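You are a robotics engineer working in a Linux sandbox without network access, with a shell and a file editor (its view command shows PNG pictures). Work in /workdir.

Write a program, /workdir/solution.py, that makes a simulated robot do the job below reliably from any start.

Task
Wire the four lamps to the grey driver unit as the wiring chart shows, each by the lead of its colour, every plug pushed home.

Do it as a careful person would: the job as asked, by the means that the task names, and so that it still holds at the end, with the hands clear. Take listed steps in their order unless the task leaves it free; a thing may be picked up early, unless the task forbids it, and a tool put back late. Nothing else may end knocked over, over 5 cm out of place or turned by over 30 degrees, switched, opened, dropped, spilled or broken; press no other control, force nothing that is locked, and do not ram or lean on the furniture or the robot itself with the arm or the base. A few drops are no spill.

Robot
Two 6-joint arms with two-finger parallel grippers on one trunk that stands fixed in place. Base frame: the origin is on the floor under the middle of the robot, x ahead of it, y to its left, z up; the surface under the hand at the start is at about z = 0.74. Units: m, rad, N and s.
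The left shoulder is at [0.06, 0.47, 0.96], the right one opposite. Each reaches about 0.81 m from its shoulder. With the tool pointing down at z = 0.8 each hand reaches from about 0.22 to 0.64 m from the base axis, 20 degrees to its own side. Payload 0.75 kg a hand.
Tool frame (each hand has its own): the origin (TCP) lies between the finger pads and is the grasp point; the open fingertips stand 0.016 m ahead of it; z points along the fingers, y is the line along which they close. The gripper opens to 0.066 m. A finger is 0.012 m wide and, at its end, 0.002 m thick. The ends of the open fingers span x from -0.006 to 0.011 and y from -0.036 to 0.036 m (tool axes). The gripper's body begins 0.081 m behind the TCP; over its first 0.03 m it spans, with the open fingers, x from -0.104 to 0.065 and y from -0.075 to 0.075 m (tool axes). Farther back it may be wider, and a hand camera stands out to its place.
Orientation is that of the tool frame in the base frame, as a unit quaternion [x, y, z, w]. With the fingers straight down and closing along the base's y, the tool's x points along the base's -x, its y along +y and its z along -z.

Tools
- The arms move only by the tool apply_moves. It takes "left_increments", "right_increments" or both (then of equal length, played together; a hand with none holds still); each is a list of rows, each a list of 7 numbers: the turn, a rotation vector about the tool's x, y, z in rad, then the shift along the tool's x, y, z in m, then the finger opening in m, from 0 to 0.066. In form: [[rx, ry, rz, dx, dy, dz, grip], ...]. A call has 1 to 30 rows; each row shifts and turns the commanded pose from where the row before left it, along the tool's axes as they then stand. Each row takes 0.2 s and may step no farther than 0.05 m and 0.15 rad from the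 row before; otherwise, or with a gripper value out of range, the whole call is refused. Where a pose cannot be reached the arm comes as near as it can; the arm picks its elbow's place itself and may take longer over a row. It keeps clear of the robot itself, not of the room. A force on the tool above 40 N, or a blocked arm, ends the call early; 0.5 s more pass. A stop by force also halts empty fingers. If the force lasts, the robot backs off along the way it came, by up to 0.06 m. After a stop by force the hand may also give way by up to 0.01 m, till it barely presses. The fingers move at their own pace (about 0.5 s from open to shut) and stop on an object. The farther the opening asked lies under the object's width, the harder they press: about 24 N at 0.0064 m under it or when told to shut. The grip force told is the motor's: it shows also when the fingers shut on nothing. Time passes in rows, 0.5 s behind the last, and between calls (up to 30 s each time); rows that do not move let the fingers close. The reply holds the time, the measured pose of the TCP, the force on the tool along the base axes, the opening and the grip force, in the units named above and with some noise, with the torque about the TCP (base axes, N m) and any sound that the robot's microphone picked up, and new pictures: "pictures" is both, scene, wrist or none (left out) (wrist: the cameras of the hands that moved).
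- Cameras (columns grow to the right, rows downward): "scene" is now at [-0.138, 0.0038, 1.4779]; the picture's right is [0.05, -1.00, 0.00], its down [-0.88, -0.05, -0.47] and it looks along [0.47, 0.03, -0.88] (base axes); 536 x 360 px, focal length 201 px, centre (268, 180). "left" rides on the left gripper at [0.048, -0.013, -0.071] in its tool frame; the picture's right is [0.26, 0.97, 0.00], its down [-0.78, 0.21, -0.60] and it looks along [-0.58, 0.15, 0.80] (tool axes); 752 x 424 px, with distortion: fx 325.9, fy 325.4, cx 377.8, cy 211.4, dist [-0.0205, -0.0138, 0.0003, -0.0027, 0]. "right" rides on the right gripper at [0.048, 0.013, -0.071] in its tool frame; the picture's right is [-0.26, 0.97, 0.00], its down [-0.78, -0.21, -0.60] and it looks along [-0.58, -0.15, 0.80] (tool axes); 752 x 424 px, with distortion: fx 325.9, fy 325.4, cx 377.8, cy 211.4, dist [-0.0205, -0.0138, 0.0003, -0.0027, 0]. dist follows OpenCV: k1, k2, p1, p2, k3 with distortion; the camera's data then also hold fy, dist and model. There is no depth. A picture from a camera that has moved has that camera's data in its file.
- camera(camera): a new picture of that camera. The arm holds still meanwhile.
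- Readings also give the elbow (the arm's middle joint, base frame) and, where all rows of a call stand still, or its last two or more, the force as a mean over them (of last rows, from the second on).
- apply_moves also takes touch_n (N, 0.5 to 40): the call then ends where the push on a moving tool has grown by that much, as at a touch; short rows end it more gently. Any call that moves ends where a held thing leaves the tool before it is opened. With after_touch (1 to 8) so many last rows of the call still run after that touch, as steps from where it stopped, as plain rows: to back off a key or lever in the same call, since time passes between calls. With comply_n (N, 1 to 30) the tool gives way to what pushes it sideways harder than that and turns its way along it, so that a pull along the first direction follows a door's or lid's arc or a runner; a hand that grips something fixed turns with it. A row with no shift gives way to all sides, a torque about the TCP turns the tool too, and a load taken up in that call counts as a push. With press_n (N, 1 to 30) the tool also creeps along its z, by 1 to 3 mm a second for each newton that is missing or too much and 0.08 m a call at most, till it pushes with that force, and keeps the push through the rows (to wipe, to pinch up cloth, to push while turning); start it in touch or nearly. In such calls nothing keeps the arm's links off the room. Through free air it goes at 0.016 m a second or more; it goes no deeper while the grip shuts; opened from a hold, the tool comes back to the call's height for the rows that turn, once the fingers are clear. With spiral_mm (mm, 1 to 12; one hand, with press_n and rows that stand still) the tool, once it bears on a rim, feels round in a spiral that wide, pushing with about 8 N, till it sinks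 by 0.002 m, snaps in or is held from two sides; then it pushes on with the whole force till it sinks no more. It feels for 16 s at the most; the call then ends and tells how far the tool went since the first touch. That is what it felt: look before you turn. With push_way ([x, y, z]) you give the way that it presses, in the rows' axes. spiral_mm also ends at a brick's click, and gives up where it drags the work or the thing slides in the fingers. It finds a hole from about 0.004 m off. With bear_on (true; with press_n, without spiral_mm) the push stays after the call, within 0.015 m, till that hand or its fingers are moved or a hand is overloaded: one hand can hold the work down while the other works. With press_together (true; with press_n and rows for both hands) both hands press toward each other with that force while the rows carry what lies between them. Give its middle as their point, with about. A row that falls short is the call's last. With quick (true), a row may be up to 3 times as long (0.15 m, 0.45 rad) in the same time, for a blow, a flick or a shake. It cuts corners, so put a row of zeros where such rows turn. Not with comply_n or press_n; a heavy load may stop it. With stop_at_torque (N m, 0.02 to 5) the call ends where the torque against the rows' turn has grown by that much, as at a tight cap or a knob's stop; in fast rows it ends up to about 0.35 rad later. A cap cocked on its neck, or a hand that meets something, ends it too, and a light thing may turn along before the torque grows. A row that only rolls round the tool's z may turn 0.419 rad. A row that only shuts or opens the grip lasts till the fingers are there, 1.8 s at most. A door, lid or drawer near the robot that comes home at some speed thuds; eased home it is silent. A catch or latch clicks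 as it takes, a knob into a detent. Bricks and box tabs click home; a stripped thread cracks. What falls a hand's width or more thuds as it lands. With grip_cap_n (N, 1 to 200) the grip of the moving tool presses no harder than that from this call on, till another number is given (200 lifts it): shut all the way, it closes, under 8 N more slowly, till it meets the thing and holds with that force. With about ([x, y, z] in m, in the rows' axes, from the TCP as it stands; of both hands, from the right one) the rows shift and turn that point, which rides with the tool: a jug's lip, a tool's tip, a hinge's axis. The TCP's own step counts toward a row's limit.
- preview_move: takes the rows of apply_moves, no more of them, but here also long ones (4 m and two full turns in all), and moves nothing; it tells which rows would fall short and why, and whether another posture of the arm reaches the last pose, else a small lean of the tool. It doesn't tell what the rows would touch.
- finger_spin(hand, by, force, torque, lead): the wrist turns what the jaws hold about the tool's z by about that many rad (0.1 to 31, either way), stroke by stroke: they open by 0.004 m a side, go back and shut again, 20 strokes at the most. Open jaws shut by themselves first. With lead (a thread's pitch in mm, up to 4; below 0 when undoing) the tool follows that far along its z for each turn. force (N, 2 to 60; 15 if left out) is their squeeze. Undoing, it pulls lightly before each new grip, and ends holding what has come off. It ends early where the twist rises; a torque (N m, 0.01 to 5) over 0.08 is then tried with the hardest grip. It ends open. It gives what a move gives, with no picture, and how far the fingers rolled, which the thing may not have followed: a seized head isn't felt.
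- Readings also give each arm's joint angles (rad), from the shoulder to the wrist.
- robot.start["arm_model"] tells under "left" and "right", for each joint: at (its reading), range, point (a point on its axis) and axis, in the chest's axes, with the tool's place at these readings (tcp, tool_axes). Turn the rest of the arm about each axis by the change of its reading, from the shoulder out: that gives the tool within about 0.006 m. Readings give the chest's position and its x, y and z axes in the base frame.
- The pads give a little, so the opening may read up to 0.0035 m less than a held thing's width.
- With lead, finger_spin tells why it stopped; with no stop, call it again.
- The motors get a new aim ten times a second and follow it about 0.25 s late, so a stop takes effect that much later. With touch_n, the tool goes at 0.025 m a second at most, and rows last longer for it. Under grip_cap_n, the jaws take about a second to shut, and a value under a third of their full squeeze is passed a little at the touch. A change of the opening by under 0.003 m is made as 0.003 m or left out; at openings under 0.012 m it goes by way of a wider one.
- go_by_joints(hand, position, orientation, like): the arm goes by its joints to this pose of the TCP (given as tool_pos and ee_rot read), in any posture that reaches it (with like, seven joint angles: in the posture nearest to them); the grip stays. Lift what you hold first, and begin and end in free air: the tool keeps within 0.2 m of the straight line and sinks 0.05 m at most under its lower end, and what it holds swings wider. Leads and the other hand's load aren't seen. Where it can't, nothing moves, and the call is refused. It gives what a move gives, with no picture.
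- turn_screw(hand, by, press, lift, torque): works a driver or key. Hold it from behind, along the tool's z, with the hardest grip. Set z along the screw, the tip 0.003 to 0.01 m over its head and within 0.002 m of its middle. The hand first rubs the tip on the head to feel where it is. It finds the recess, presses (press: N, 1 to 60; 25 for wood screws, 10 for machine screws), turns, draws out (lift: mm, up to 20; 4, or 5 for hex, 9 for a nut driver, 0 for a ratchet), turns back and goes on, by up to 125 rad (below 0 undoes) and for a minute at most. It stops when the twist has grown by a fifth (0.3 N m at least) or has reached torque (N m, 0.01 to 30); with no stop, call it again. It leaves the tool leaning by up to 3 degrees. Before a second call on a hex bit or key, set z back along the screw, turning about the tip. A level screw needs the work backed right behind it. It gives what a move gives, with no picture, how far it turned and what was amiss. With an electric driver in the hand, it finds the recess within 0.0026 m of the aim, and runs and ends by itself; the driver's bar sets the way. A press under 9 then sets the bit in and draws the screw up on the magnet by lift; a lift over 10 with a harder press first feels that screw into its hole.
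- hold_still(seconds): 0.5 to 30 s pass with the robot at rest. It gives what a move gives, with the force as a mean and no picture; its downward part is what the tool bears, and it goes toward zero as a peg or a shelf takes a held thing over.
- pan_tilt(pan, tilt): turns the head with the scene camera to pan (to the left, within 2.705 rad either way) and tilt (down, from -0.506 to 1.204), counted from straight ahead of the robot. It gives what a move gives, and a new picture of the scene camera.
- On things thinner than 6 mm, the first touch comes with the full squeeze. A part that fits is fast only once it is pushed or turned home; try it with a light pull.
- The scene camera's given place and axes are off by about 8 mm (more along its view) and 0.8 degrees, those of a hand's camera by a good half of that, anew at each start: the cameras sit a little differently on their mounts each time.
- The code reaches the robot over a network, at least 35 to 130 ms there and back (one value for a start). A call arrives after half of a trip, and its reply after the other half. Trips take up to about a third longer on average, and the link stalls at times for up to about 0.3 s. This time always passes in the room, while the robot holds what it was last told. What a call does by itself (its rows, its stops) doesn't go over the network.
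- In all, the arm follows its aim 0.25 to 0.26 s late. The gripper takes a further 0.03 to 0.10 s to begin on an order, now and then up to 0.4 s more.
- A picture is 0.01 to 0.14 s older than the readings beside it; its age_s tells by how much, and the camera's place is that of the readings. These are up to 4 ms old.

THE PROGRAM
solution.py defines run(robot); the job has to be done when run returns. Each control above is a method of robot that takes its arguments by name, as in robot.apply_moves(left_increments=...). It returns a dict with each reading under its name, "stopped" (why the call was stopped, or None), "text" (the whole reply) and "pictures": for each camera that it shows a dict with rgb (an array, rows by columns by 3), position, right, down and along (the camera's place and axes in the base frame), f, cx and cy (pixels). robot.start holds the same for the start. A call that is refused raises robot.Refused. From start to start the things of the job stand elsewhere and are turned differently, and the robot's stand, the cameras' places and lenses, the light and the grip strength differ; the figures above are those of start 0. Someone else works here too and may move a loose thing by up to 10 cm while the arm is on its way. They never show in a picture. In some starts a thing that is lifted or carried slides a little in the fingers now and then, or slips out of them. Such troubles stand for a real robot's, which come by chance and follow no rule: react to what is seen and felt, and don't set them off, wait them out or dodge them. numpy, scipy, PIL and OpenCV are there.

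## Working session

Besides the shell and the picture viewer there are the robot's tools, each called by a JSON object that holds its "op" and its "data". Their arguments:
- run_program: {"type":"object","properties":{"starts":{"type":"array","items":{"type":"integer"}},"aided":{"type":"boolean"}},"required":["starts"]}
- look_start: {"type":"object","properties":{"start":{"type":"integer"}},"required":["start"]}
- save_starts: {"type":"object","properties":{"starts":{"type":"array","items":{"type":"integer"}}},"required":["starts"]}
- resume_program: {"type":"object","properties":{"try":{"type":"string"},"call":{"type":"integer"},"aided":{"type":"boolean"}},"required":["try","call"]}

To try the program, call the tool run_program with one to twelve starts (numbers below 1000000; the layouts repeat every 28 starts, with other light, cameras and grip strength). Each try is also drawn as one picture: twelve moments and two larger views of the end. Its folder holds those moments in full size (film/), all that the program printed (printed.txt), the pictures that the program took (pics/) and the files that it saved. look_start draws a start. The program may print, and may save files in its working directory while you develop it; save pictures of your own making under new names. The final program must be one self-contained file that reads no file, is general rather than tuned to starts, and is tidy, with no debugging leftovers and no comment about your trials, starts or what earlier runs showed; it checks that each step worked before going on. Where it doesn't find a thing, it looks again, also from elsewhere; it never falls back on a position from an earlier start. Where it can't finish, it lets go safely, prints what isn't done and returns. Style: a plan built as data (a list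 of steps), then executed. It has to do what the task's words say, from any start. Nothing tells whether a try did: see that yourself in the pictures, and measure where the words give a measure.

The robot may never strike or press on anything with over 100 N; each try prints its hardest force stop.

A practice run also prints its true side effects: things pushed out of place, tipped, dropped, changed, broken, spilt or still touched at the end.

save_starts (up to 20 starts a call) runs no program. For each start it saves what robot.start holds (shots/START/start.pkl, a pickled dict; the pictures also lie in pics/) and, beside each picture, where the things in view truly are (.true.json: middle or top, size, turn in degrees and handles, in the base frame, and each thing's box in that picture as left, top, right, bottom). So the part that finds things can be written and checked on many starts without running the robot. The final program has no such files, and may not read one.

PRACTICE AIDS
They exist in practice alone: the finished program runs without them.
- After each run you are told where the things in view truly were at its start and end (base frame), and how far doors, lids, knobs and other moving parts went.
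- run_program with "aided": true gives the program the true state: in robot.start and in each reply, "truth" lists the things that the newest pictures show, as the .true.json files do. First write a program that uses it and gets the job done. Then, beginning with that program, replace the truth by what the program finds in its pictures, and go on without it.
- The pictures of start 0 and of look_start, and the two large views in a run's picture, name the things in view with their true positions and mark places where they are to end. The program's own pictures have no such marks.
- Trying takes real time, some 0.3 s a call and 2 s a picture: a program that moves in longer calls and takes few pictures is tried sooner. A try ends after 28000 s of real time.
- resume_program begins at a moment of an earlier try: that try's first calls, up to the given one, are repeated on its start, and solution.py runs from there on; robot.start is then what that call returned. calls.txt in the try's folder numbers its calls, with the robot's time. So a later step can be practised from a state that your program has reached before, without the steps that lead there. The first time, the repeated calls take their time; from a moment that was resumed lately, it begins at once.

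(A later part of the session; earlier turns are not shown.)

View /workdir/v/a.png

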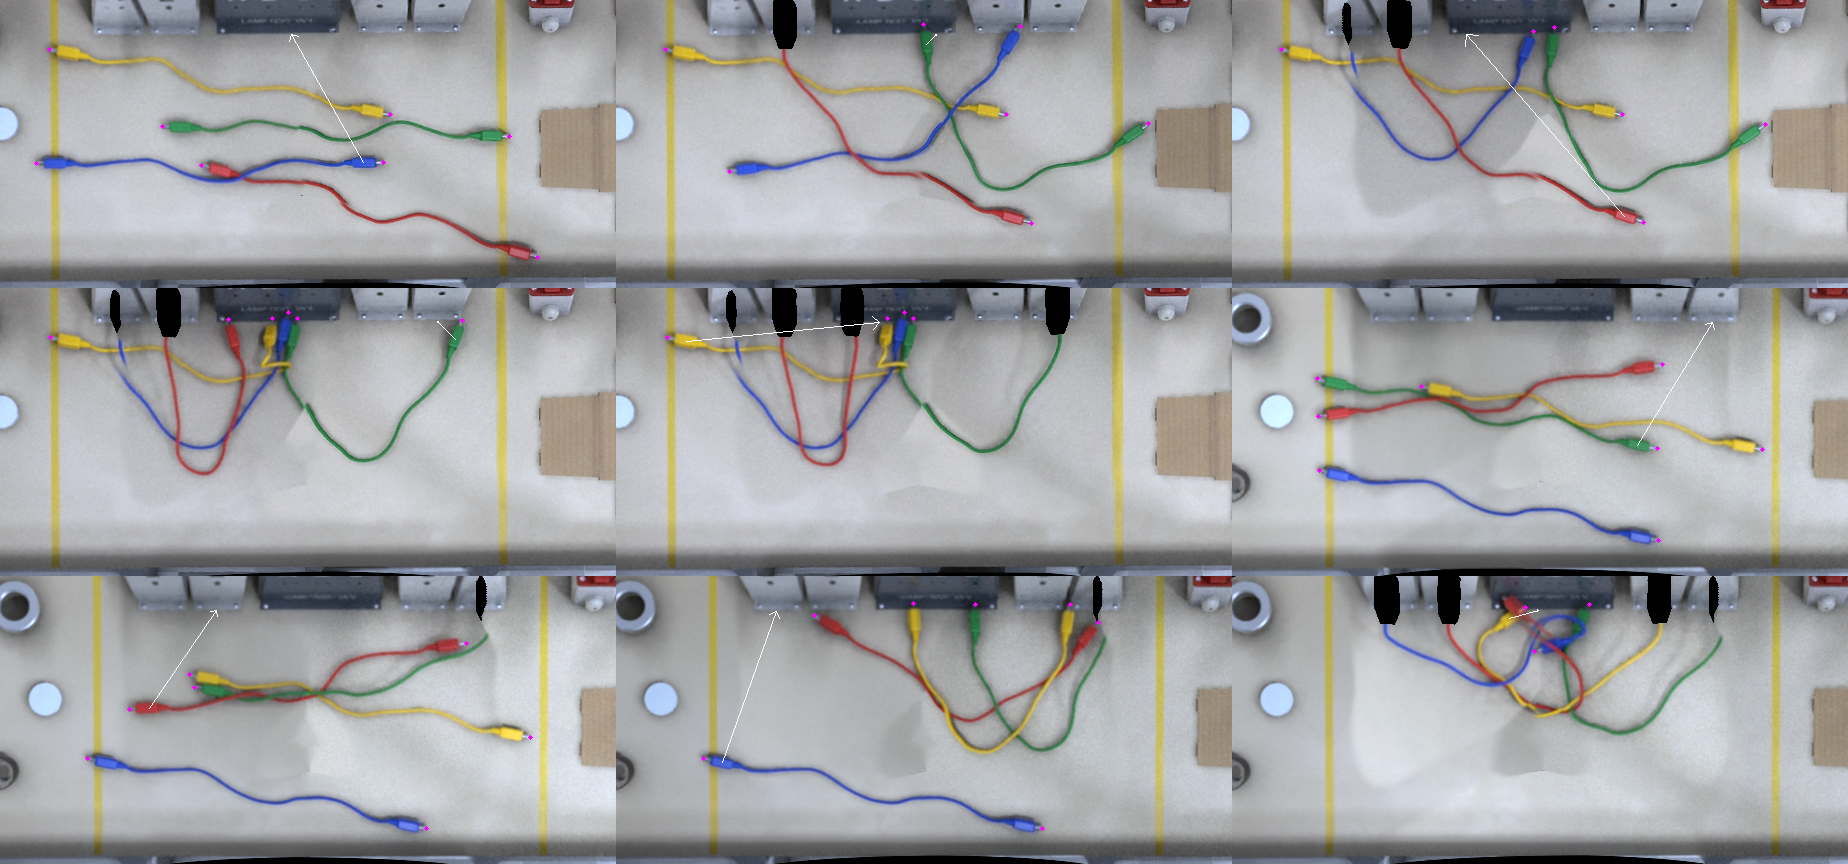

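```bash
cd /workdir && cat > pushes.py <<'E'
import re,sys,glob,numpy as np
np.set_printoptions(precision=1,suppress=True)
def nums(s): return np.array([float(x) for x in re.findall(r'-?\d+\.?\d*(?:e-?\d+)?',s)])
for d in sorted(sum((glob.glob('runs/'+a) for a in sys.argv[1:]),[])):
    last=None
    for l in open(d+'/out.txt'):
        if not l.startswith('['): continue
        w=l.split()
        if w[1]=='MOVE': s=l.split('->')[1].split()[0]; arm='l' if ' left ' in l else 'r'
        if w[1]=='near': F=nums(l[l.index('near'):])[7:10]; F0=F if w[2]!='-0.002' else (F0+F)/2; done=False
        if w[1]=='press' and not done:
            if 'snap' in l: print(d[5:],w[0],s,arm,'depth',last[0],'lag',last[3:6],'F',F0-last[6:9],'F0',F0,'read',np.linalg.norm(last[6:9]).round()); done=True
            last=nums(l[l.index('press'):])
E
python pushes.py '017*'; grep -h -E "GRIP|HOVER" runs/017*/out.txt | awk '{printf "%s ", $3} END {print ""}' | cut -c1-900; grep -h HELD runs/017*/out.txt | awk '{print $3}' | sort -n | head -8 | xargs
```

```text
017_start0 [873] 1 l depth 0.8963 lag [ 8.2 -4.4  2.8] F [ 4.4 17.2 -0.3] F0 [-7.1  5.1  2.6] read 17.0
017_start0 [925] C l depth -1.0 lag [0.9 0.2 0.5] F [-2.1  8.6  0.8] F0 [-9.5 12.9  2.5] read 9.0
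017_start0 [943] C l depth -0.1262 lag [-0.3 -0.   0.5] F [  7.  -10.    0.3] F0 [-2.9  3.1  2. ] read 17.0
017_start0 [961] C l depth -2.6 lag [ 0.4 -1.4  1.1] F [ 0.5 -0.8 -1.1] F0 [-9.3 12.6  1.7] read 17.0
017_start0 [978] C l depth -1.4 lag [0.7 1.  1.1] F [ 1.2 -1.7 -0.5] F0 [-9.3 11.8  1.9] read 17.0
017_start0 [996] C l depth -1.8 lag [0.4 1.1 0.5] F [ 12.5 -15.8  -0.4] F0 [ 2.1 -2.6  1.9] read 17.0
017_start0 [1014] C l depth -3.5 lag [ 2.  -3.1  2.4] F [ 10.6 -13.8  -0.2] F0 [ 0.9 -1.6  0.9] read 16.0
017_start0 [1032] C l depth -2.5 lag [ 0.7 -1.6 -0.9] F [ 11.1 -14.9   0.2] F0 [ 1.5 -2.9  1.9] read 15.0
017_start0 [1049] C l depth -2.0 lag [ 1.1 -1.3  1.2] F [ 5.  -8.2  0.5] F0 [ 0.2 -1.8  2.5] read 8.0
017_start0 [1091] A l depth -3.6 lag [ 1.8 -2.1  1.9] F [ 3.2 -3.8 -2.1] F0 [-7.6  8.7  1.4] read 17.0
017_start0 [1109] A l depth -0.1 lag [ 0.1 -1.4  0.8] F [ 8.5 -8.9  0.3] F0 [ 0.6 -1.9  2.9] read 11.0
017_start0 [1127] A l depth 0.2 lag [-0.3 -1.1  0.6] F [-0.2  0.2  0.5] F0 [ 1.2 -1.4  2.6] read 3.0
017_start0 [1145] A l depth -0.7 lag [ 0.7 -1.1  0.8] F [-8.2  8.8 -2. ] F0 [-8.4  8.3  1.8] read 4.0
017_start0 [1163] A l depth 0.4628 lag [-0.7  1.   0.2] F [  8.3 -10.    1.5] F0 [-1.2  0.   2.9] read 14.0
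017_start0 [1181] A l depth -3.3 lag [ 2.1 -3.1  2.8] F [-1.4  1.1 -0.5] F0 [-10.6   9.4   1.5] read 13.0
017_start0 [1199] A l depth 0.7 lag [-0.6  1.3  0.2] F [ 0.9 -1.5 -0.2] F0 [-9.7  8.7  0.5] read 15.0
017_start0 [1216] A l depth -0.3062 lag [ 0.5  1.  -0.2] F [ 0.2  0.8 -0.5] F0 [-10.8   9.5   1.5] read 14.0
017_start0 [1259] A l depth -0.6004 lag [0.2 0.7 0.2] F [ 4.5 -2.2  0.3] F0 [-7.   7.3  2.1] read 15.0
017_start0 [1278] A l depth -0.6 lag [-0.  -1.1 -0.2] F [ 8.8 -9.6  1.5] F0 [ 1.9 -2.2  3.2] read 10.0
017_start0 [1296] A l depth -0.9 lag [ 1.  -1.3  0.9] F [-1.3  1.4  0.8] F0 [ 0.1 -1.2  3.4] read 4.0
017_start0 [1313] A l depth 0.4095 lag [ 0.2 -0.3  0.1] F [-2.2  2.9  0.7] F0 [-0.6  0.8  3.1] read 4.0
017_start0 [1331] A l depth -3.8 lag [ 1.9 -2.6  2.1] F [ 8.1 -8.   0.6] F0 [0.2 0.1 3.2] read 12.0
017_start0 [1349] A l depth -3.9 lag [ 3.1 -2.7  3.1] F [ 3.4 -4.5  1.1] F0 [-4.5  4.3  2.7] read 12.0
017_start0 [1368] A l depth -2.2 lag [-0.7 -1.   0.5] F [  9.8 -12.1  -0.6] F0 [ 2.  -3.1  1.7] read 12.0
017_start0 [1385] A l depth -3.0 lag [ 2.4 -2.5  2.2] F [ 5.7 -7.5  1.1] F0 [-2.   1.5  2.7] read 12.0
017_start0 [1428] B l depth -3.4 lag [ 1.  -1.7  1.3] F [-0.9  1.7  0.2] F0 [-8.9 10.1  2.5] read 12.0
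017_start0 [1447] B l depth -0.801 lag [-0.1  0.4  0.4] F [ 5.  -6.8 -0.3] F0 [-2.9  2.9  2.5] read 13.0
017_start0 [1466] B l depth -3.2 lag [ 0.8 -1.   1.4] F [ 6.2 -7.3 -0.8] F0 [-2.8  3.2  2.6] read 14.0
017_start0 [1485] B l depth -3.3 lag [ 1.5 -1.6  2.9] F [ 7.  -8.5 -0.1] F0 [-2.3  2.1  2.1] read 14.0
017_start0 [1504] B l depth -2.1 lag [-0.2 -0.6 -0.2] F [ 10.6 -14.2   0.4] F0 [ 1.2 -2.7  2.3] read 15.0
017_start0 [1522] B l depth -2.5 lag [ 1.7 -2.6  2.5] F [ 7.5 -9.5 -0.3] F0 [-1.4  0.7  2.3] read 14.0
017_start0 [1540] B l depth -3.0 lag [ 1.6 -3.5  2.7] F [ 8.4 -8.2 -0.4] F0 [-2.   2.6  1.9] read 15.0
017_start0 [1558] B l depth -3.0 lag [ 0.9 -1.4  0.5] F [ 2.9 -4.  -0.1] F0 [-6.9  6.5  1.2] read 14.0
017_start0 [1797] 4 r depth 5.6 lag [12.7 -1.9  3.4] F [17.6  9.4 -7.8] F0 [-6.1 -4.2  1.9] read 29.0
017_start0 [1836] A l depth 9.3 lag [11.1 -2.2  4.3] F [10.9 18.2 -2.2] F0 [-7.2  8.8  2.5] read 21.0
017_start0 [1893] B l depth -1.0 lag [-0.2 -0.4 -0.3] F [-1.5  0.8 -1.4] F0 [-9.3  9.6  1.4] read 12.0
017_start0 [1911] B l depth -0.2712 lag [ 0.1  0.1 -0.4] F [ 12.5 -12.5   1.1] F0 [ 1.3 -1.7  3. ] read 16.0
017_start0 [1928] B l depth -3.6 lag [ 2.7 -2.8  2.7] F [-2.2  2.8 -0.2] F0 [-10.9  10.2   2.3] read 12.0
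017_start0 [1946] B l depth -1.6 lag [ 0.8 -0.1  0.7] F [-1.9  1.6 -1.2] F0 [-13.4  11.1   0.9] read 15.0
017_start0 [1964] B l depth -1.2 lag [0.2 0.8 0.2] F [0.1 0.4 0.1] F0 [-14.4  12.8   1.4] read 19.0
017_start0 [1982] B l depth -0.7245 lag [ 0.   0.8 -0.5] F [-0.2 -0.3  0. ] F0 [-15.7  13.2   1.1] read 21.0
017_start0 [1999] B l depth 0.1276 lag [-0.   0.7 -0.1] F [ 0.  -0.1  0.4] F0 [-16.6  13.8   0.8] read 22.0
017_start0 [2017] B l depth -0.1593 lag [-0.6 -0.6 -0.2] F [-0.3  0.2 -0.7] F0 [-16.8  13.9   0.8] read 21.0
017_start0 [2057] B l depth -3.0 lag [ 2.1  0.3 -0.3] F [ 9.4 -5.3 -1.1] F0 [-8.4 10.2  2.1] read 24.0
017_start0 [2075] B l depth 0.2034 lag [-0.4 -0.4  0.3] F [  9.2 -11.4   0.2] F0 [ 0.8 -0.2  2.4] read 14.0
017_start0 [2093] B l depth -3.3 lag [ 1.2 -1.9  1.2] F [ 6.3 -8.7 -1.2] F0 [ 1.6 -2.6  0.2] read 8.0
017_start0 [2112] B l depth -4.7 lag [ 2.6 -3.8  3.4] F [ 6.8 -9.6  0.3] F0 [ 2.1 -3.3  1.7] read 8.0
017_start0 [2130] B l depth -2.4 lag [ 0.8 -2.7  2.9] F [-6.2  9.2  1.1] F0 [-7.7  9.1  1.2] read 2.0
017_start0 [2147] B l depth 0.1378 lag [ 0.3  0.8 -0.2] F [-1.1 -0.4  0.2] F0 [-8.7  9.2  1.3] read 12.0
017_start0 [2164] B l depth -0.5585 lag [0.1 0.1 0.1] F [ 1.2 -0.8  0.8] F0 [-8.5  9.6  2.5] read 14.0
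017_start0 [2182] B l depth -1.5 lag [-0.2 -0.7 -0.3] F [-1.2  0.9 -0.6] F0 [-12.1  11.7   1.9] read 16.0
017_start0 [2224] B l depth -1.9 lag [1.1 0.3 0.1] F [ 3.7 -2.8  0.6] F0 [-8.3  9.5  2.5] read 17.0
017_start0 [2242] B l depth -0.7 lag [0.3 1.  0.1] F [  9.5 -13.3   1.1] F0 [ 1.  -2.6  2.6] read 14.0
017_start0 [2260] B l depth -1.4 lag [-0.  -2.3  1.8] F [ 2.  -2.  -0.4] F0 [-1.1  0.6  2. ] read 5.0
017_start0 [2278] B l depth -3.9 lag [ 2.2 -2.3  2.5] F [ 1.6 -0.5  0.2] F0 [-6.8  8.1  2.1] read 12.0
017_start0 [2296] B l depth -2.1 lag [0.  0.2 0.5] F [  9.9 -12.7   0.5] F0 [ 2.1 -2.8  2.5] read 13.0
017_start0 [2314] B l depth -2.7 lag [ 1.  -2.8  2.8] F [ 3.5 -4.1  0.8] F0 [-1.4  0.9  2.5] read 7.0
017_start0 [2332] B l depth -3.0 lag [ 1.2 -2.4  3.4] F [ 10.7 -13.5   0.6] F0 [ 1.6 -3.1  3. ] read 14.0
017_start0 [2350] B l depth -2.4 lag [ 1.2 -1.8  1.9] F [ 0.  -0.1 -0.5] F0 [-5.6  6.6  1.9] read 9.0
017_start0 [2406] B l depth -2.4 lag [-0.2 -0.4 -0.3] F [-0.8  0.4  0. ] F0 [-8.7 10.8  1.5] read 13.0
017_start0 [2424] B l depth -0.0987 lag [ 0.5  0.5 -0.5] F [  9.2 -11.8  -0.2] F0 [ 1.2 -1.1  2.8] read 14.0
017_start0 [2442] B l depth -3.1 lag [ 1.8 -3.5  3.9] F [  9.  -11.8   0.4] F0 [ 0.9 -2.2  2.7] read 13.0
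017_start0 [2460] B l depth -1.9 lag [ 1.6 -2.5  3.1] F [ 6.9 -8.2  0.6] F0 [ 2.4 -3.4  2.5] read 7.0
017_start0 [2478] B l depth -2.6 lag [ 1.4 -1.7  2.2] F [ 4.8 -6.3  1.9] F0 [ 1.1 -2.6  3. ] read 5.0
017_start0 [2496] B l depth -1.8 lag [ 0.9 -1.4  1.3] F [ 2.2 -3.  -0.1] F0 [ 1.5 -3.   2.5] read 3.0
017_start0 [2514] B l depth -1.6 lag [ 0.8 -1.1  0.8] F [ 1.8 -3.7 -0.4] F0 [ 1.  -1.4  2.8] read 4.0
017_start0 [2532] B l depth -2.9 lag [ 1.8 -3.5  4.4] F [ 7.1 -9.1 -0.1] F0 [-1.4  0.6  2.8] read 13.0
017_start0 [2601] B l depth -3.2 lag [ 1.  -3.1  3.3] F [-0.9 -1.2  0.6] F0 [-8.   9.   2.9] read 13.0
017_start0 [2618] B l depth -0.8641 lag [0.6 0.1 0.5] F [ 7.5 -8.9  0.6] F0 [-0.8  0.8  2.2] read 13.0
017_start0 [2636] B l depth -3.8 lag [ 2.  -3.1  3.1] F [ 0.5 -1.3 -0.7] F0 [-8.1  8.4  2.6] read 13.0
017_start0 [2654] B l depth -0.1641 lag [-0.5  0.5 -0.8] F [  8.7 -11.9  -0.4] F0 [ 0.8 -1.8  2.8] read 13.0
017_start0 [2672] B l depth -2.1 lag [ 1.  -2.1  2.6] F [ 5.7 -7.3  0.2] F0 [ 0.6 -1.9  2.4] read 8.0
017_start0 [2690] B l depth -1.1 lag [ 0.7 -0.4  0.9] F [ 1.5 -2.4  0.2] F0 [ 0.6 -1.9  2.3] read 2.0
017_start0 [2708] B l depth -3.0 lag [ 1.9 -2.   3.3] F [  8.7 -12.7  -0.9] F0 [ 2.5 -4.2  1.1] read 11.0
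017_start0 [2726] B l depth -2.2 lag [ 1.1 -2.2  1.9] F [-1.4  0.4 -0.1] F0 [-6.   6.7  1.9] read 8.0
017_start0 [2789] D l depth -2.0 lag [-0.3 -0.1 -0.2] F [-1.6  4.2 -0.4] F0 [-9.7 14.8  2.1] read 14.0
017_start0 [2806] D l depth -0.7508 lag [0.3 0.6 0.9] F [ 0.9 -1.5  0.6] F0 [-9.4 14.5  1.9] read 19.0
017_start0 [2824] D l depth -0.3939 lag [ 0.5  0.4 -0.8] F [-1.6  1.1  0.3] F0 [-12.2  17.4   2. ] read 20.0
017_start0 [2867] C l depth -0.3184 lag [-0.6 -0.2  0. ] F [ 3.7 -6.5  0.7] F0 [-8.2 10.3  2.3] read 21.0
017_start0 [2883] C l depth -0.5495 lag [ 0.9 -0.2 -0.6] F [ 6.9 -9.  -0.8] F0 [-3.5  4.5  2.1] read 17.0
017_start0 [2901] C l depth -1.8 lag [ 0.7 -1.7  0.9] F [-2.1  0.5  0.6] F0 [-10.4  12.3   1.9] read 14.0
017_start0 [2918] C l depth -0.1047 lag [0.3 0.2 0.4] F [-0.4  2.3  0.4] F0 [-10.2  13.1   1.8] read 15.0
017_start0 [2935] C l depth -0.5931 lag [-0.   0.2 -0.4] F [ 0.2  0.6 -1.2] F0 [-12.6  14.8   1.2] read 19.0
017_start0 [2952] C l depth -1.3 lag [1.1 0.2 0.1] F [ 1.3 -0.6  0.3] F0 [-12.8  14.1   1.1] read 20.0
017_start0 [2995] C l depth -0.4132 lag [-0.2 -0.1 -0.8] F [ 4.9 -2.2  0. ] F0 [-9.8 13.   2.8] read 21.0
017_start0 [3013] C l depth -0.3344 lag [-0.4  0.3 -0.6] F [ 3.7 -4.2 -0. ] F0 [-7.5  9.4  2.5] read 18.0
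017_start0 [3032] C l depth -1.8 lag [-0.9 -0.   0.4] F [  6.9 -11.6  -1.7] F0 [-3.   2.2  1.1] read 17.0
017_start0 [3050] C l depth -2.2 lag [ 1.  -1.6  0.6] F [ 3.9 -3.5 -0.4] F0 [-7.8  9.6  2.2] read 18.0
017_start0 [3068] C l depth -2.5 lag [ 0.   0.2 -0.3] F [ 7.7 -9.4 -0.9] F0 [-5.1  5.3  1.6] read 20.0
017_start0 [3086] C l depth -2.0 lag [-0.3 -0.7  0.7] F [0.6 0.3 0.2] F0 [-12.9  14.4   1.9] read 20.0
017_start0 [3104] C l depth -0.7646 lag [ 0.1  0.1 -0.5] F [-0.1 -0.1 -1. ] F0 [-14.7  15.6   1. ] read 22.0
017_start21 [96] 4 r depth 5.2 lag [ 9.7 -0.5  3.6] F [13.4  7.2 -5.7] F0 [-6.2 -3.9  2.3] read 24.0
017_start21 [304] 3 r depth 1.5 lag [9.8 7.5 0.9] F [  5.7 -13.7  -5. ] F0 [-6.9 -6.2  2. ] read 16.0
017_start21 [323] 3 r depth -1.5 lag [ 1.  -0.2  0.3] F [3.3 2.2 0.4] F0 [-3.5 -3.2  2.4] read 9.0
017_start21 [343] 3 r depth -2.7 lag [-0.3  0.6  0.5] F [5.6 6.8 1.1] F0 [-0.1  0.5  2.5] read 9.0
017_start21 [362] 3 r depth -3.8 lag [1.8 1.9 1.8] F [-1.4 -1.5 -0.2] F0 [-6.8 -5.8  2. ] read 7.0
017_start21 [379] 3 r depth -0.3661 lag [0.4 0.1 0.4] F [7.2 7.1 1.2] F0 [0.7 1.1 2.8] read 9.0
017_start21 [398] 3 r depth -2.0 lag [2.2 1.6 3.4] F [4.6 3.9 0.1] F0 [-1.1 -1.1  2.5] read 8.0
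017_start21 [416] 3 r depth -3.1 lag [1.3 1.5 1.6] F [-0.4 -0.2 -0.4] F0 [-6.9 -6.2  2. ] read 9.0
017_start21 [433] 3 r depth 0.3175 lag [-0.4  0.1  0.6] F [7.9 7.5 0.3] F0 [0.7 1.1 1.9] read 10.0
017_start21 [814] D r depth 0.4 lag [9.3 6.9 5.4] F [-10.3   2.    1.5] F0 [-7.6 -8.3  1.6] read 11.0
017_start21 [832] D r depth -0.7194 lag [-0.  -0.5  0.7] F [5.7 8.1 0.3] F0 [-1. -1.  3.] read 12.0
017_start21 [851] D r depth -2.7 lag [2.  2.5 2.4] F [ 8.4 10.3  1.5] F0 [0.8 2.1 3.4] read 11.0
017_start21 [870] D r depth -3.7 lag [2.6 2.2 3.7] F [ 6.2  6.5 -0.7] F0 [-1.4 -1.7  1.4] read 11.0
017_start21 [889] D r depth -2.9 lag [1.  0.6 0.9] F [ 2.2  3.6 -0.2] F0 [-4.6 -5.   2.6] read 11.0
017_start21 [908] D r depth -2.0 lag [-0.1 -0.3  0.7] F [8.1 9.3 0.3] F0 [-0.1  0.5  2.6] read 12.0
017_start21 [927] D r depth -2.9 lag [2.  2.2 3.7] F [ 8.6  8.2 -0.5] F0 [0.1 0.2 2.8] read 12.0
017_start21 [945] D r depth -3.0 lag [2.1 2.5 3.7] F [6.3 7.9 0. ] F0 [-1.2 -0.8  2.4] read 12.0
017_start21 [989] D r depth -3.7 lag [1.2 1.4 2.3] F [ 0.3  0.2 -0.1] F0 [-7.2 -8.4  2.1] read 12.0
017_start21 [1007] D r depth -0.4447 lag [ 0.5 -0.2 -0. ] F [ 8.8  9.2 -3. ] F0 [0.4 1.1 2.6] read 13.0
017_start21 [1026] D r depth -2.9 lag [1.3 2.5 4. ] F [6.8 8.9 0.8] F0 [0.4 1.8 3.5] read 10.0
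017_start21 [1043] D r depth -0.5 lag [0.  1.2 1. ] F [-0.5  0.3  0. ] F0 [-0.5 -0.7  2.5] read 3.0
017_start21 [1061] D r depth -4.0 lag [2.3 2.1 2.8] F [4.8 6.  0.9] F0 [-1.2 -0.8  2.2] read 9.0
017_start21 [1079] D r depth -3.5 lag [1.8 2.5 2.4] F [2.2 3.8 0.9] F0 [-5.3 -5.7  2.2] read 12.0
017_start21 [1097] D r depth -1.4 lag [-0.2 -0.2 -0.5] F [7.2 9.2 0.1] F0 [-0.7  0.2  2.5] read 12.0
017_start21 [1116] D r depth -3.2 lag [1.5 2.  3.2] F [ 2.2  3.9 -1.8] F0 [-6.2 -5.7  0.7] read 13.0
017_start21 [1339] 1 l depth 7.6 lag [10.7  1.5  3.6] F [11.6 -5.9 -5.7] F0 [-6.4  5.   1.5] read 22.0
017_start21 [1379] C r depth 10.1 lag [10.2  1.6  4.6] F [ 13.8 -18.7  -4.2] F0 [-6.1 -7.1  2.2] read 24.0
017_start21 [1397] C r depth -0.9338 lag [0.3 0.5 0.5] F [ 8.2 12.   0.1] F0 [0.9 2.4 2.2] read 12.0
017_start21 [1415] C r depth -2.3 lag [1.6 2.1 3.3] F [ 7.4 10.2 -0.1] F0 [0.7 2.1 2.4] read 11.0
017_start21 [1434] C r depth -2.5 lag [1.  2.3 1.9] F [-0.3 -0.4 -0.7] F0 [-3.6 -3.9  1.1] read 5.0
017_start21 [1452] C r depth -2.2 lag [-0.5 -0.3 -1.3] F [ 1.3  3.2 -1. ] F0 [-6.8 -7.8  1.2] read 14.0
017_start21 [1471] C r depth -1.4 lag [-0.   0.   0.1] F [4.2 4.2 1. ] F0 [-5.2 -6.3  1.8] read 14.0
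017_start21 [1489] C r depth -1.9 lag [0.3 0.9 0.2] F [-0.3 -0.2  0.3] F0 [ -9.9 -11.1   2.1] read 15.0
017_start21 [1508] C r depth -1.0 lag [0.3 0.1 0.4] F [3.4 3.4 0.6] F0 [-8.  -8.9  2.1] read 17.0
017_start21 [1551] C r depth -0.3672 lag [-0.3 -0.9 -0.4] F [3.9 1.4 0.6] F0 [ -7.2 -10.3   2.2] read 16.0
017_start21 [1569] C r depth -1.2 lag [-0.1 -1.  -0.3] F [6.  6.8 0.4] F0 [-2.1 -2.8  2.3] read 13.0
017_start21 [1588] C r depth -3.0 lag [1.3 1.3 1.5] F [ 4.5  6.2 -0. ] F0 [-2.5 -3.7  3.1] read 13.0
017_start21 [1607] C r depth -2.7 lag [0.1 0.8 1.1] F [ 8.1 10.4  0.7] F0 [0.1 0.8 2.5] read 13.0
017_start21 [1625] C r depth -3.3 lag [1.7 2.  3.3] F [ 2.1  3.1 -0.5] F0 [-4.9 -5.3  2.2] read 11.0
017_start21 [1643] C r depth -3.0 lag [ 0.5  0.3 -0.1] F [ 7.6 10.  -2.4] F0 [-0.5  0.4  1. ] read 13.0
017_start21 [1662] C r depth -2.9 lag [-0.2  1.  -0.6] F [7.5 8.6 0.8] F0 [0.9 2.2 2.4] read 9.0
017_start21 [1680] C r depth -2.4 lag [1.8 1.1 2.3] F [-4.1 -6.5  0.1] F0 [-7.5 -9.6  2.1] read 5.0
017_start21 [1723] 3 r depth -1.3 lag [ 0.3 -0.3  0.3] F [ 0.5  4.2 -0.2] F0 [-6.6 -6.1  2.2] read 13.0
017_start21 [1773] C r depth -0.8342 lag [ 0.4 -0.2 -0.4] F [-3.2 -4.5 -0. ] F0 [ -9.9 -11.1   2.5] read 10.0
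017_start21 [1791] C r depth -0.6412 lag [ 0.1 -0.6 -0.6] F [ 1.8  1.1 -0.6] F0 [ -7.8 -10.2   1.1] read 15.0
017_start21 [1808] C r depth 0.2702 lag [ 0.1 -0.1 -0.7] F [-1.8 -2.2 -0.7] F0 [ -9.2 -10.5   2. ] read 11.0
017_start21 [1825] C r depth -0.6932 lag [ 0.8 -0.7  0.2] F [ 0.1  0.2 -0.3] F0 [ -9.4 -10.7   1.9] read 15.0
017_start21 [1842] C r depth -0.5291 lag [ 0.   0.3 -0.6] F [ 1.1  0.  -0.8] F0 [-8.4 -9.7  1.5] read 14.0
017_start21 [1858] C r depth -0.2 lag [ 0.2 -1.4 -1. ] F [3.7 3.  0.8] F0 [-6.9 -7.9  2.5] read 15.0
017_start21 [1876] C r depth -0.4633 lag [-0.3 -0.2  0. ] F [ 8.2  9.6 -2.2] F0 [-1.  -1.   1.1] read 14.0
017_start21 [1894] C r depth -2.6 lag [0.4 1.7 0.4] F [ 2.3  3.  -0.5] F0 [-6.2 -6.8  1.9] read 13.0
017_start21 [1937] A r depth -1.9 lag [-0.   0.1  0. ] F [-1.  -3.1 -0.9] F0 [ -9.6 -13.8   1.2] read 14.0
017_start21 [1955] A r depth -0.6734 lag [ 0.5  0.1 -0.2] F [0.3 1.4 0.6] F0 [ -9.7 -12.6   2.5] read 17.0
017_start21 [1974] A r depth -0.9926 lag [-0.3 -0.7 -0.6] F [ 4.3  7.1 -1.3] F0 [-5.9 -7.8  1.4] read 18.0
017_start21 [1994] A r depth -2.5 lag [ 0.2 -0.6  0.3] F [5.3 7.4 0.1] F0 [-4.3 -5.6  3. ] read 16.0
017_start21 [2013] A r depth -3.0 lag [0.2 1.2 0.2] F [5.8 7.7 0.8] F0 [-4.5 -6.2  2.5] read 17.0
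017_start21 [2031] A r depth -1.4 lag [-0.2  0.4  0.6] F [2.9 6.5 0.3] F0 [-6.  -7.5  2.8] read 17.0
017_start21 [2050] A r depth -2.3 lag [-0.1  0.3  0.5] F [-1.5 -0.7  0.9] F0 [ -9.8 -13.2   2.8] read 15.0
017_start21 [2067] A r depth -1.6 lag [ 1.1 -0.7 -0.4] F [6.  8.6 0.2] F0 [-3.8 -5.   2.5] read 17.0
017_start21 [2111] 2 l depth -3.5 lag [0.6 0.6 1.6] F [ 3.7 19.6  0.2] F0 [-6.2  6.   2.5] read 17.0
017_start21 [2185] C r depth -0.1 lag [-0.4  0.1 -1. ] F [  0.9 -15.2   0.1] F0 [-6.2 -8.2  2.6] read 10.0
017_start21 [2202] C r depth -0.5758 lag [-0.3 -0.5  0.4] F [ 4.2  4.9 -0. ] F0 [-2.8 -4.6  2.8] read 12.0
017_start21 [2220] C r depth -3.0 lag [0.8 0.7 1.7] F [3.3 5.2 1.2] F0 [-4.2 -5.8  2.7] read 13.0
017_start21 [2238] C r depth -1.9 lag [0.1 0.3 1.3] F [7.1 9.8 0.8] F0 [-0.8 -0.1  2.5] read 13.0
017_start21 [2256] C r depth -2.9 lag [1.7 2.3 3.1] F [2.7 2.5 0.1] F0 [-5.1 -7.6  2.5] read 13.0
017_start21 [2273] C r depth -1.5 lag [-0.  -0.2  0.1] F [ 7.8 11.1  0.5] F0 [-0.2  0.2  2.2] read 14.0
017_start21 [2291] C r depth -3.7 lag [2.2 2.1 2. ] F [ 6.5  6.8 -0.2] F0 [-1.6 -2.2  1.2] read 12.0
017_start21 [2309] C r depth -1.2 lag [0.3 0.4 0.2] F [ 3.4  4.3 -0.6] F0 [-5.  -6.3  1.7] read 14.0
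017_start21 [2353] C r depth -1.9 lag [-0.2 -0.3  0.6] F [-1.9 -1.3 -0.6] F0 [ -9.6 -11.5   2.4] read 13.0
017_start21 [2371] C r depth -0.8302 lag [ 0.1  0.5 -0.1] F [ 2.7  3.2 -1.4] F0 [-6.5 -8.   0.7] read 15.0
017_start21 [2389] C r depth -0.3726 lag [-0.  -0.4 -0.1] F [-0.3  0.  -0.1] F0 [ -9.8 -11.8   1.8] read 15.0
017_start21 [2407] C r depth 0.0227 lag [-0.2 -0.2  0.1] F [ 1.2  2.8 -0.6] F0 [-8.4 -9.8  0.6] read 16.0
017_start21 [2423] C r depth -0.1 lag [ 1.1 -1.3 -2.4] F [ -6.3 -10.4  -4.7] F0 [ -9.8 -11.8   1.7] read 7.0
017_start21 [2441] C r depth -0.9059 lag [0.  0.4 0.3] F [-3.  -2.9  0.2] F0 [-10.6 -11.9   1.6] read 12.0
017_start21 [2497] C r depth -0.6 lag [-0.6  0.4 -1.4] F [ 6.4  5.2 -0.1] F0 [-6.  -8.6  1.4] read 19.0
017_start21 [2515] C r depth -1.7 lag [0.4 0.9 0.5] F [-1.4 -2.8  0.2] F0 [-7.3 -9.8  1.9] read 9.0
017_start21 [2533] C r depth -0.4595 lag [-0.1 -0.   0.7] F [ 7.2 11.2 -1.1] F0 [0.1 0.5 2.2] read 13.0
017_start21 [2551] C r depth -2.9 lag [1.8 2.4 3.4] F [ 7.7 10.8  0.2] F0 [0.2 1.2 1.8] read 12.0
017_start21 [2569] C r depth -3.1 lag [1.3 3.2 2.5] F [ 2.8  2.8 -0.3] F0 [-4.9 -6.8  1.7] read 12.0
017_start21 [2586] C r depth -1.3 lag [-0.  -0.7  0. ] F [6.1 8.3 0.9] F0 [-2.5 -2.1  2.2] read 14.0
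017_start21 [2604] C r depth -1.9 lag [-0.2  1.1  1.8] F [ 8.9 11.2 -0.5] F0 [1.3 1.5 2. ] read 13.0
017_start21 [2621] C r depth -1.6 lag [0.8 1.9 2. ] F [6.1 7.5 0.7] F0 [0.8 1.8 2.8] read 8.0
017_start21 [2675] C r depth -3.0 lag [1.5 2.8 3.7] F [-1.5 -1.3  0.6] F0 [ -9.4 -11.2   2.4] read 13.0
017_start21 [2692] C r depth -0.6212 lag [-0.7 -0.  -0.4] F [-2.8 -2.7  1.1] F0 [-12.3 -13.4   1.9] read 14.0
017_start21 [2710] C r depth -0.6954 lag [ 0.2 -0.8 -0.2] F [ 8.6 10.3  0.6] F0 [-3.8 -3.5  1.4] read 19.0
017_start21 [2729] C r depth -2.3 lag [-0.7  0.2 -1. ] F [ 0.3 -0.3 -0.9] F0 [-11.2 -11.9   1.2] read 17.0
017_start21 [2746] C r depth -1.4 lag [ 0.4 -0.7 -0.2] F [-1.1 -1.1  0.1] F0 [-12.2 -13.8   1.1] read 17.0
017_start21 [2791] C r depth -1.3 lag [ 0.3  0.8 -0.2] F [4.7 3.8 1.6] F0 [-7.2 -9.7  2.8] read 18.0
017_start21 [2809] C r depth -0.2912 lag [-0.5 -0.3  0.6] F [ 2.5  2.4 -0. ] F0 [-4.7 -6.5  2.2] read 12.0
017_start21 [2828] C r depth -2.5 lag [ 0.1  0.1 -0.1] F [ 6.7 11.9  2.2] F0 [0.2 2.  3.1] read 12.0
017_start21 [2846] C r depth -2.9 lag [1.6 3.1 3.8] F [2.9 5.4 1. ] F0 [-4.1 -4.8  2.2] read 12.0
017_start21 [2865] C r depth -2.7 lag [-0.1  0.3  0.4] F [-1.2 -0.7  0.9] F0 [ -7.7 -10.3   2.5] read 12.0
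017_start21 [2883] C r depth -0.713 lag [-0.1  0.2 -0. ] F [ 7.3 12.4  0.8] F0 [0.3 1.8 2.7] read 13.0
017_start21 [2900] C r depth -1.0 lag [ 1.2 -0.2  1.1] F [-1.4 -0.3 -0.1] F0 [-0.8  0.5  3.1] read 3.0
017_start21 [2918] C r depth -3.3 lag [1.5 2.4 3.4] F [ 0.7  0.5 -0.3] F0 [-7.  -9.2  1.9] read 13.0
017_start21 [2961] C r depth -0.8507 lag [ 0.1 -0.7 -0.1] F [-1.4  0.3 -0.7] F0 [ -8.9 -10.9   1.6] read 14.0
017_start21 [2979] C r depth -0.5791 lag [ 1.1 -0.4 -0.4] F [ 0.1  1.1 -0.2] F0 [ -8.5 -10.2   1.6] read 14.0
017_start21 [2997] C r depth -0.9 lag [ 0.9 -0.4 -1.5] F [-3.3 -3.8 -0.5] F0 [-10.6 -12.    1.5] read 11.0
017_start21 [3015] C r depth -0.1371 lag [-0.4  0.2  0.2] F [ 3.5  4.2 -0.6] F0 [-7.5 -8.8  2.1] read 17.0
017_start21 [3058] D r depth -1.1 lag [1.2 0.1 1.5] F [2.8 4.2 0.1] F0 [-8.7 -9.8  1.9] read 18.0
017_start21 [3076] D r depth -1.2 lag [-0.5 -0.3  0.7] F [7.  8.2 0.2] F0 [-1.8 -0.2  1.7] read 12.0
017_start21 [3094] D r depth -3.3 lag [2.  2.2 2.1] F [0.2 0.2 0.2] F0 [-8.6 -9.4  1.5] read 13.0
017_start21 [3112] D r depth -1.1 lag [ 0.5 -0.1 -0.4] F [0.1 0.7 0.3] F0 [-9.8 -9.3  1.7] read 14.0
017_start21 [3130] D r depth -1.2 lag [ 0.1  0.1 -0.3] F [ 1.8  2.1 -0.2] F0 [-7.4 -7.   1.1] read 13.0
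017_start21 [3149] D r depth -1.4 lag [-0.1 -0.  -0.5] F [1.  1.  0.1] F0 [-9.1 -8.8  1.1] read 14.0
017_start21 [3167] D r depth -1.6 lag [ 1.  -0.4 -0.6] F [9.4 9.7 0.5] F0 [-1.1 -0.2  1.9] read 14.0
017_start21 [3185] D r depth -3.6 lag [1.9 2.5 2.9] F [6.  6.6 0.2] F0 [-3.1 -1.4  1.6] read 12.0
017_start21 [3243] D r depth -2.9 lag [0.3 0.7 0.5] F [ 2.8  1.5 -0.6] F0 [-6.8 -8.1  1.9] read 14.0
017_start21 [3314] B l depth -1.3 lag [ 0.1 -0.7  0.7] F [-4.3 23.5  0.5] F0 [-10.1  15.1   1.9] read 10.0
017_start21 [3332] B l depth -0.6315 lag [-0.1 -0.1 -0.3] F [-0.1 -1.5 -0.4] F0 [-10.6  14.9   1.8] read 20.0
017_start21 [3349] B l depth -1.4 lag [ 0.8  1.3 -0.2] F [ 0.1 -2.6  0. ] F0 [-10.4  14.1   0.7] read 20.0
017_start21 [3367] B l depth 0.6813 lag [-0.5 -0.4  0.8] F [-2.   3.5  0.2] F0 [-11.1  15.1   1.9] read 15.0
017_start21 [3385] B l depth -0.6991 lag [ 0.1  0.2 -0. ] F [ 2.2 -2.  -0.5] F0 [-7.8 10.8  1.4] read 16.0
017_start21 [3403] B l depth -0.4775 lag [-0.3 -0.   0.9] F [ 1.1 -1.7 -0.9] F0 [-10.5  13.7   0.4] read 19.0
017_start21 [3421] B l depth 0.3 lag [-0.2  2.3 -3.4] F [-2.8  5.8  0.1] F0 [-1.1  1.5  1.2] read 5.0
017_start21 [3440] B l depth -0.8 lag [-1.4  0.1 -5.2] F [-0.1 -0.8 -0.9] F0 [-10.8  14.6   0.9] read 19.0
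017_start21 [3482] B l depth -0.9262 lag [ 0.9  0.6 -0.8] F [ 2.  -2.2  0.3] F0 [-8.8 12.7  2.2] read 19.0
017_start21 [3499] B l depth -0.0352 lag [ 0.6  0.3 -0.2] F [ 1.3 -2.9  0.4] F0 [-7.5 10.9  2.8] read 17.0
017_start21 [3517] B l depth -2.0 lag [-0.6  0.2 -0.5] F [ 10.2 -14.8  -1.8] F0 [ 0.7 -2.2  0.3] read 16.0
017_start21 [3535] B l depth -2.6 lag [ 0.5 -0.5 -2.6] F [ 3.2 -2.8 -0.1] F0 [-6.4  9.6  1.9] read 16.0
017_start21 [3553] B l depth -1.2 lag [0.1 0.6 0.9] F [ 11.1 -17.3  -0. ] F0 [ 2.  -3.9  2.5] read 16.0
017_start21 [3570] B l depth -1.0 lag [ 0.7 -2.4  1.9] F [ 1.  -1.6  0.3] F0 [-6.6  8.9  2.3] read 13.0
017_start21 [3588] B l depth -2.5 lag [ 0.4 -0.4  0.1] F [  7.2 -11.2  -1.2] F0 [-2.4  1.8  0.6] read 16.0
017_start21 [3606] B l depth -2.5 lag [-0.2 -0.2 -3. ] F [ 6.5 -8.9  0.8] F0 [-3.2  4.5  2.3] read 17.0
0.967 0.012 0.991 0.012 0.961 0.012 0.958 0.012 0.987 0.012 0.974 0.012 0.971 0.012 0.988 0.012 0.979 0.012 0.991 0.012 0.978 0.012 0.981 0.012 0.96 0.012 0.937 0.013 0.951 0.012 0.961 0.012 0.278 0.955 0.012 0.188 0.166 0.946 0.012 0.923 0.946 0.012 0.727 0.012 0.976 0.012 0.929 0.012 0.951 0.012 0.953 0.012 0.953 0.012 0.973 0.012 0.977 0.012 0.971 0.012 0.978 0.012 0.988 0.012 0.948 0.012 0.978 0.012 0.951 0.012 0.985 0.012 0.943 0.012 0.971 0.012 0.802 0.014 0.979 0.012 0.982 0.012 0.268 0.985 0.012 0.682 0.012 0.907 0.012 0.979 0.012 0.689 0.012 0.412 0.967 0.012 0.37 0.879 0.012 0.947 0.012 
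0.317 0.366 0.367 0.37 0.375 0.381 0.383 0.386
```

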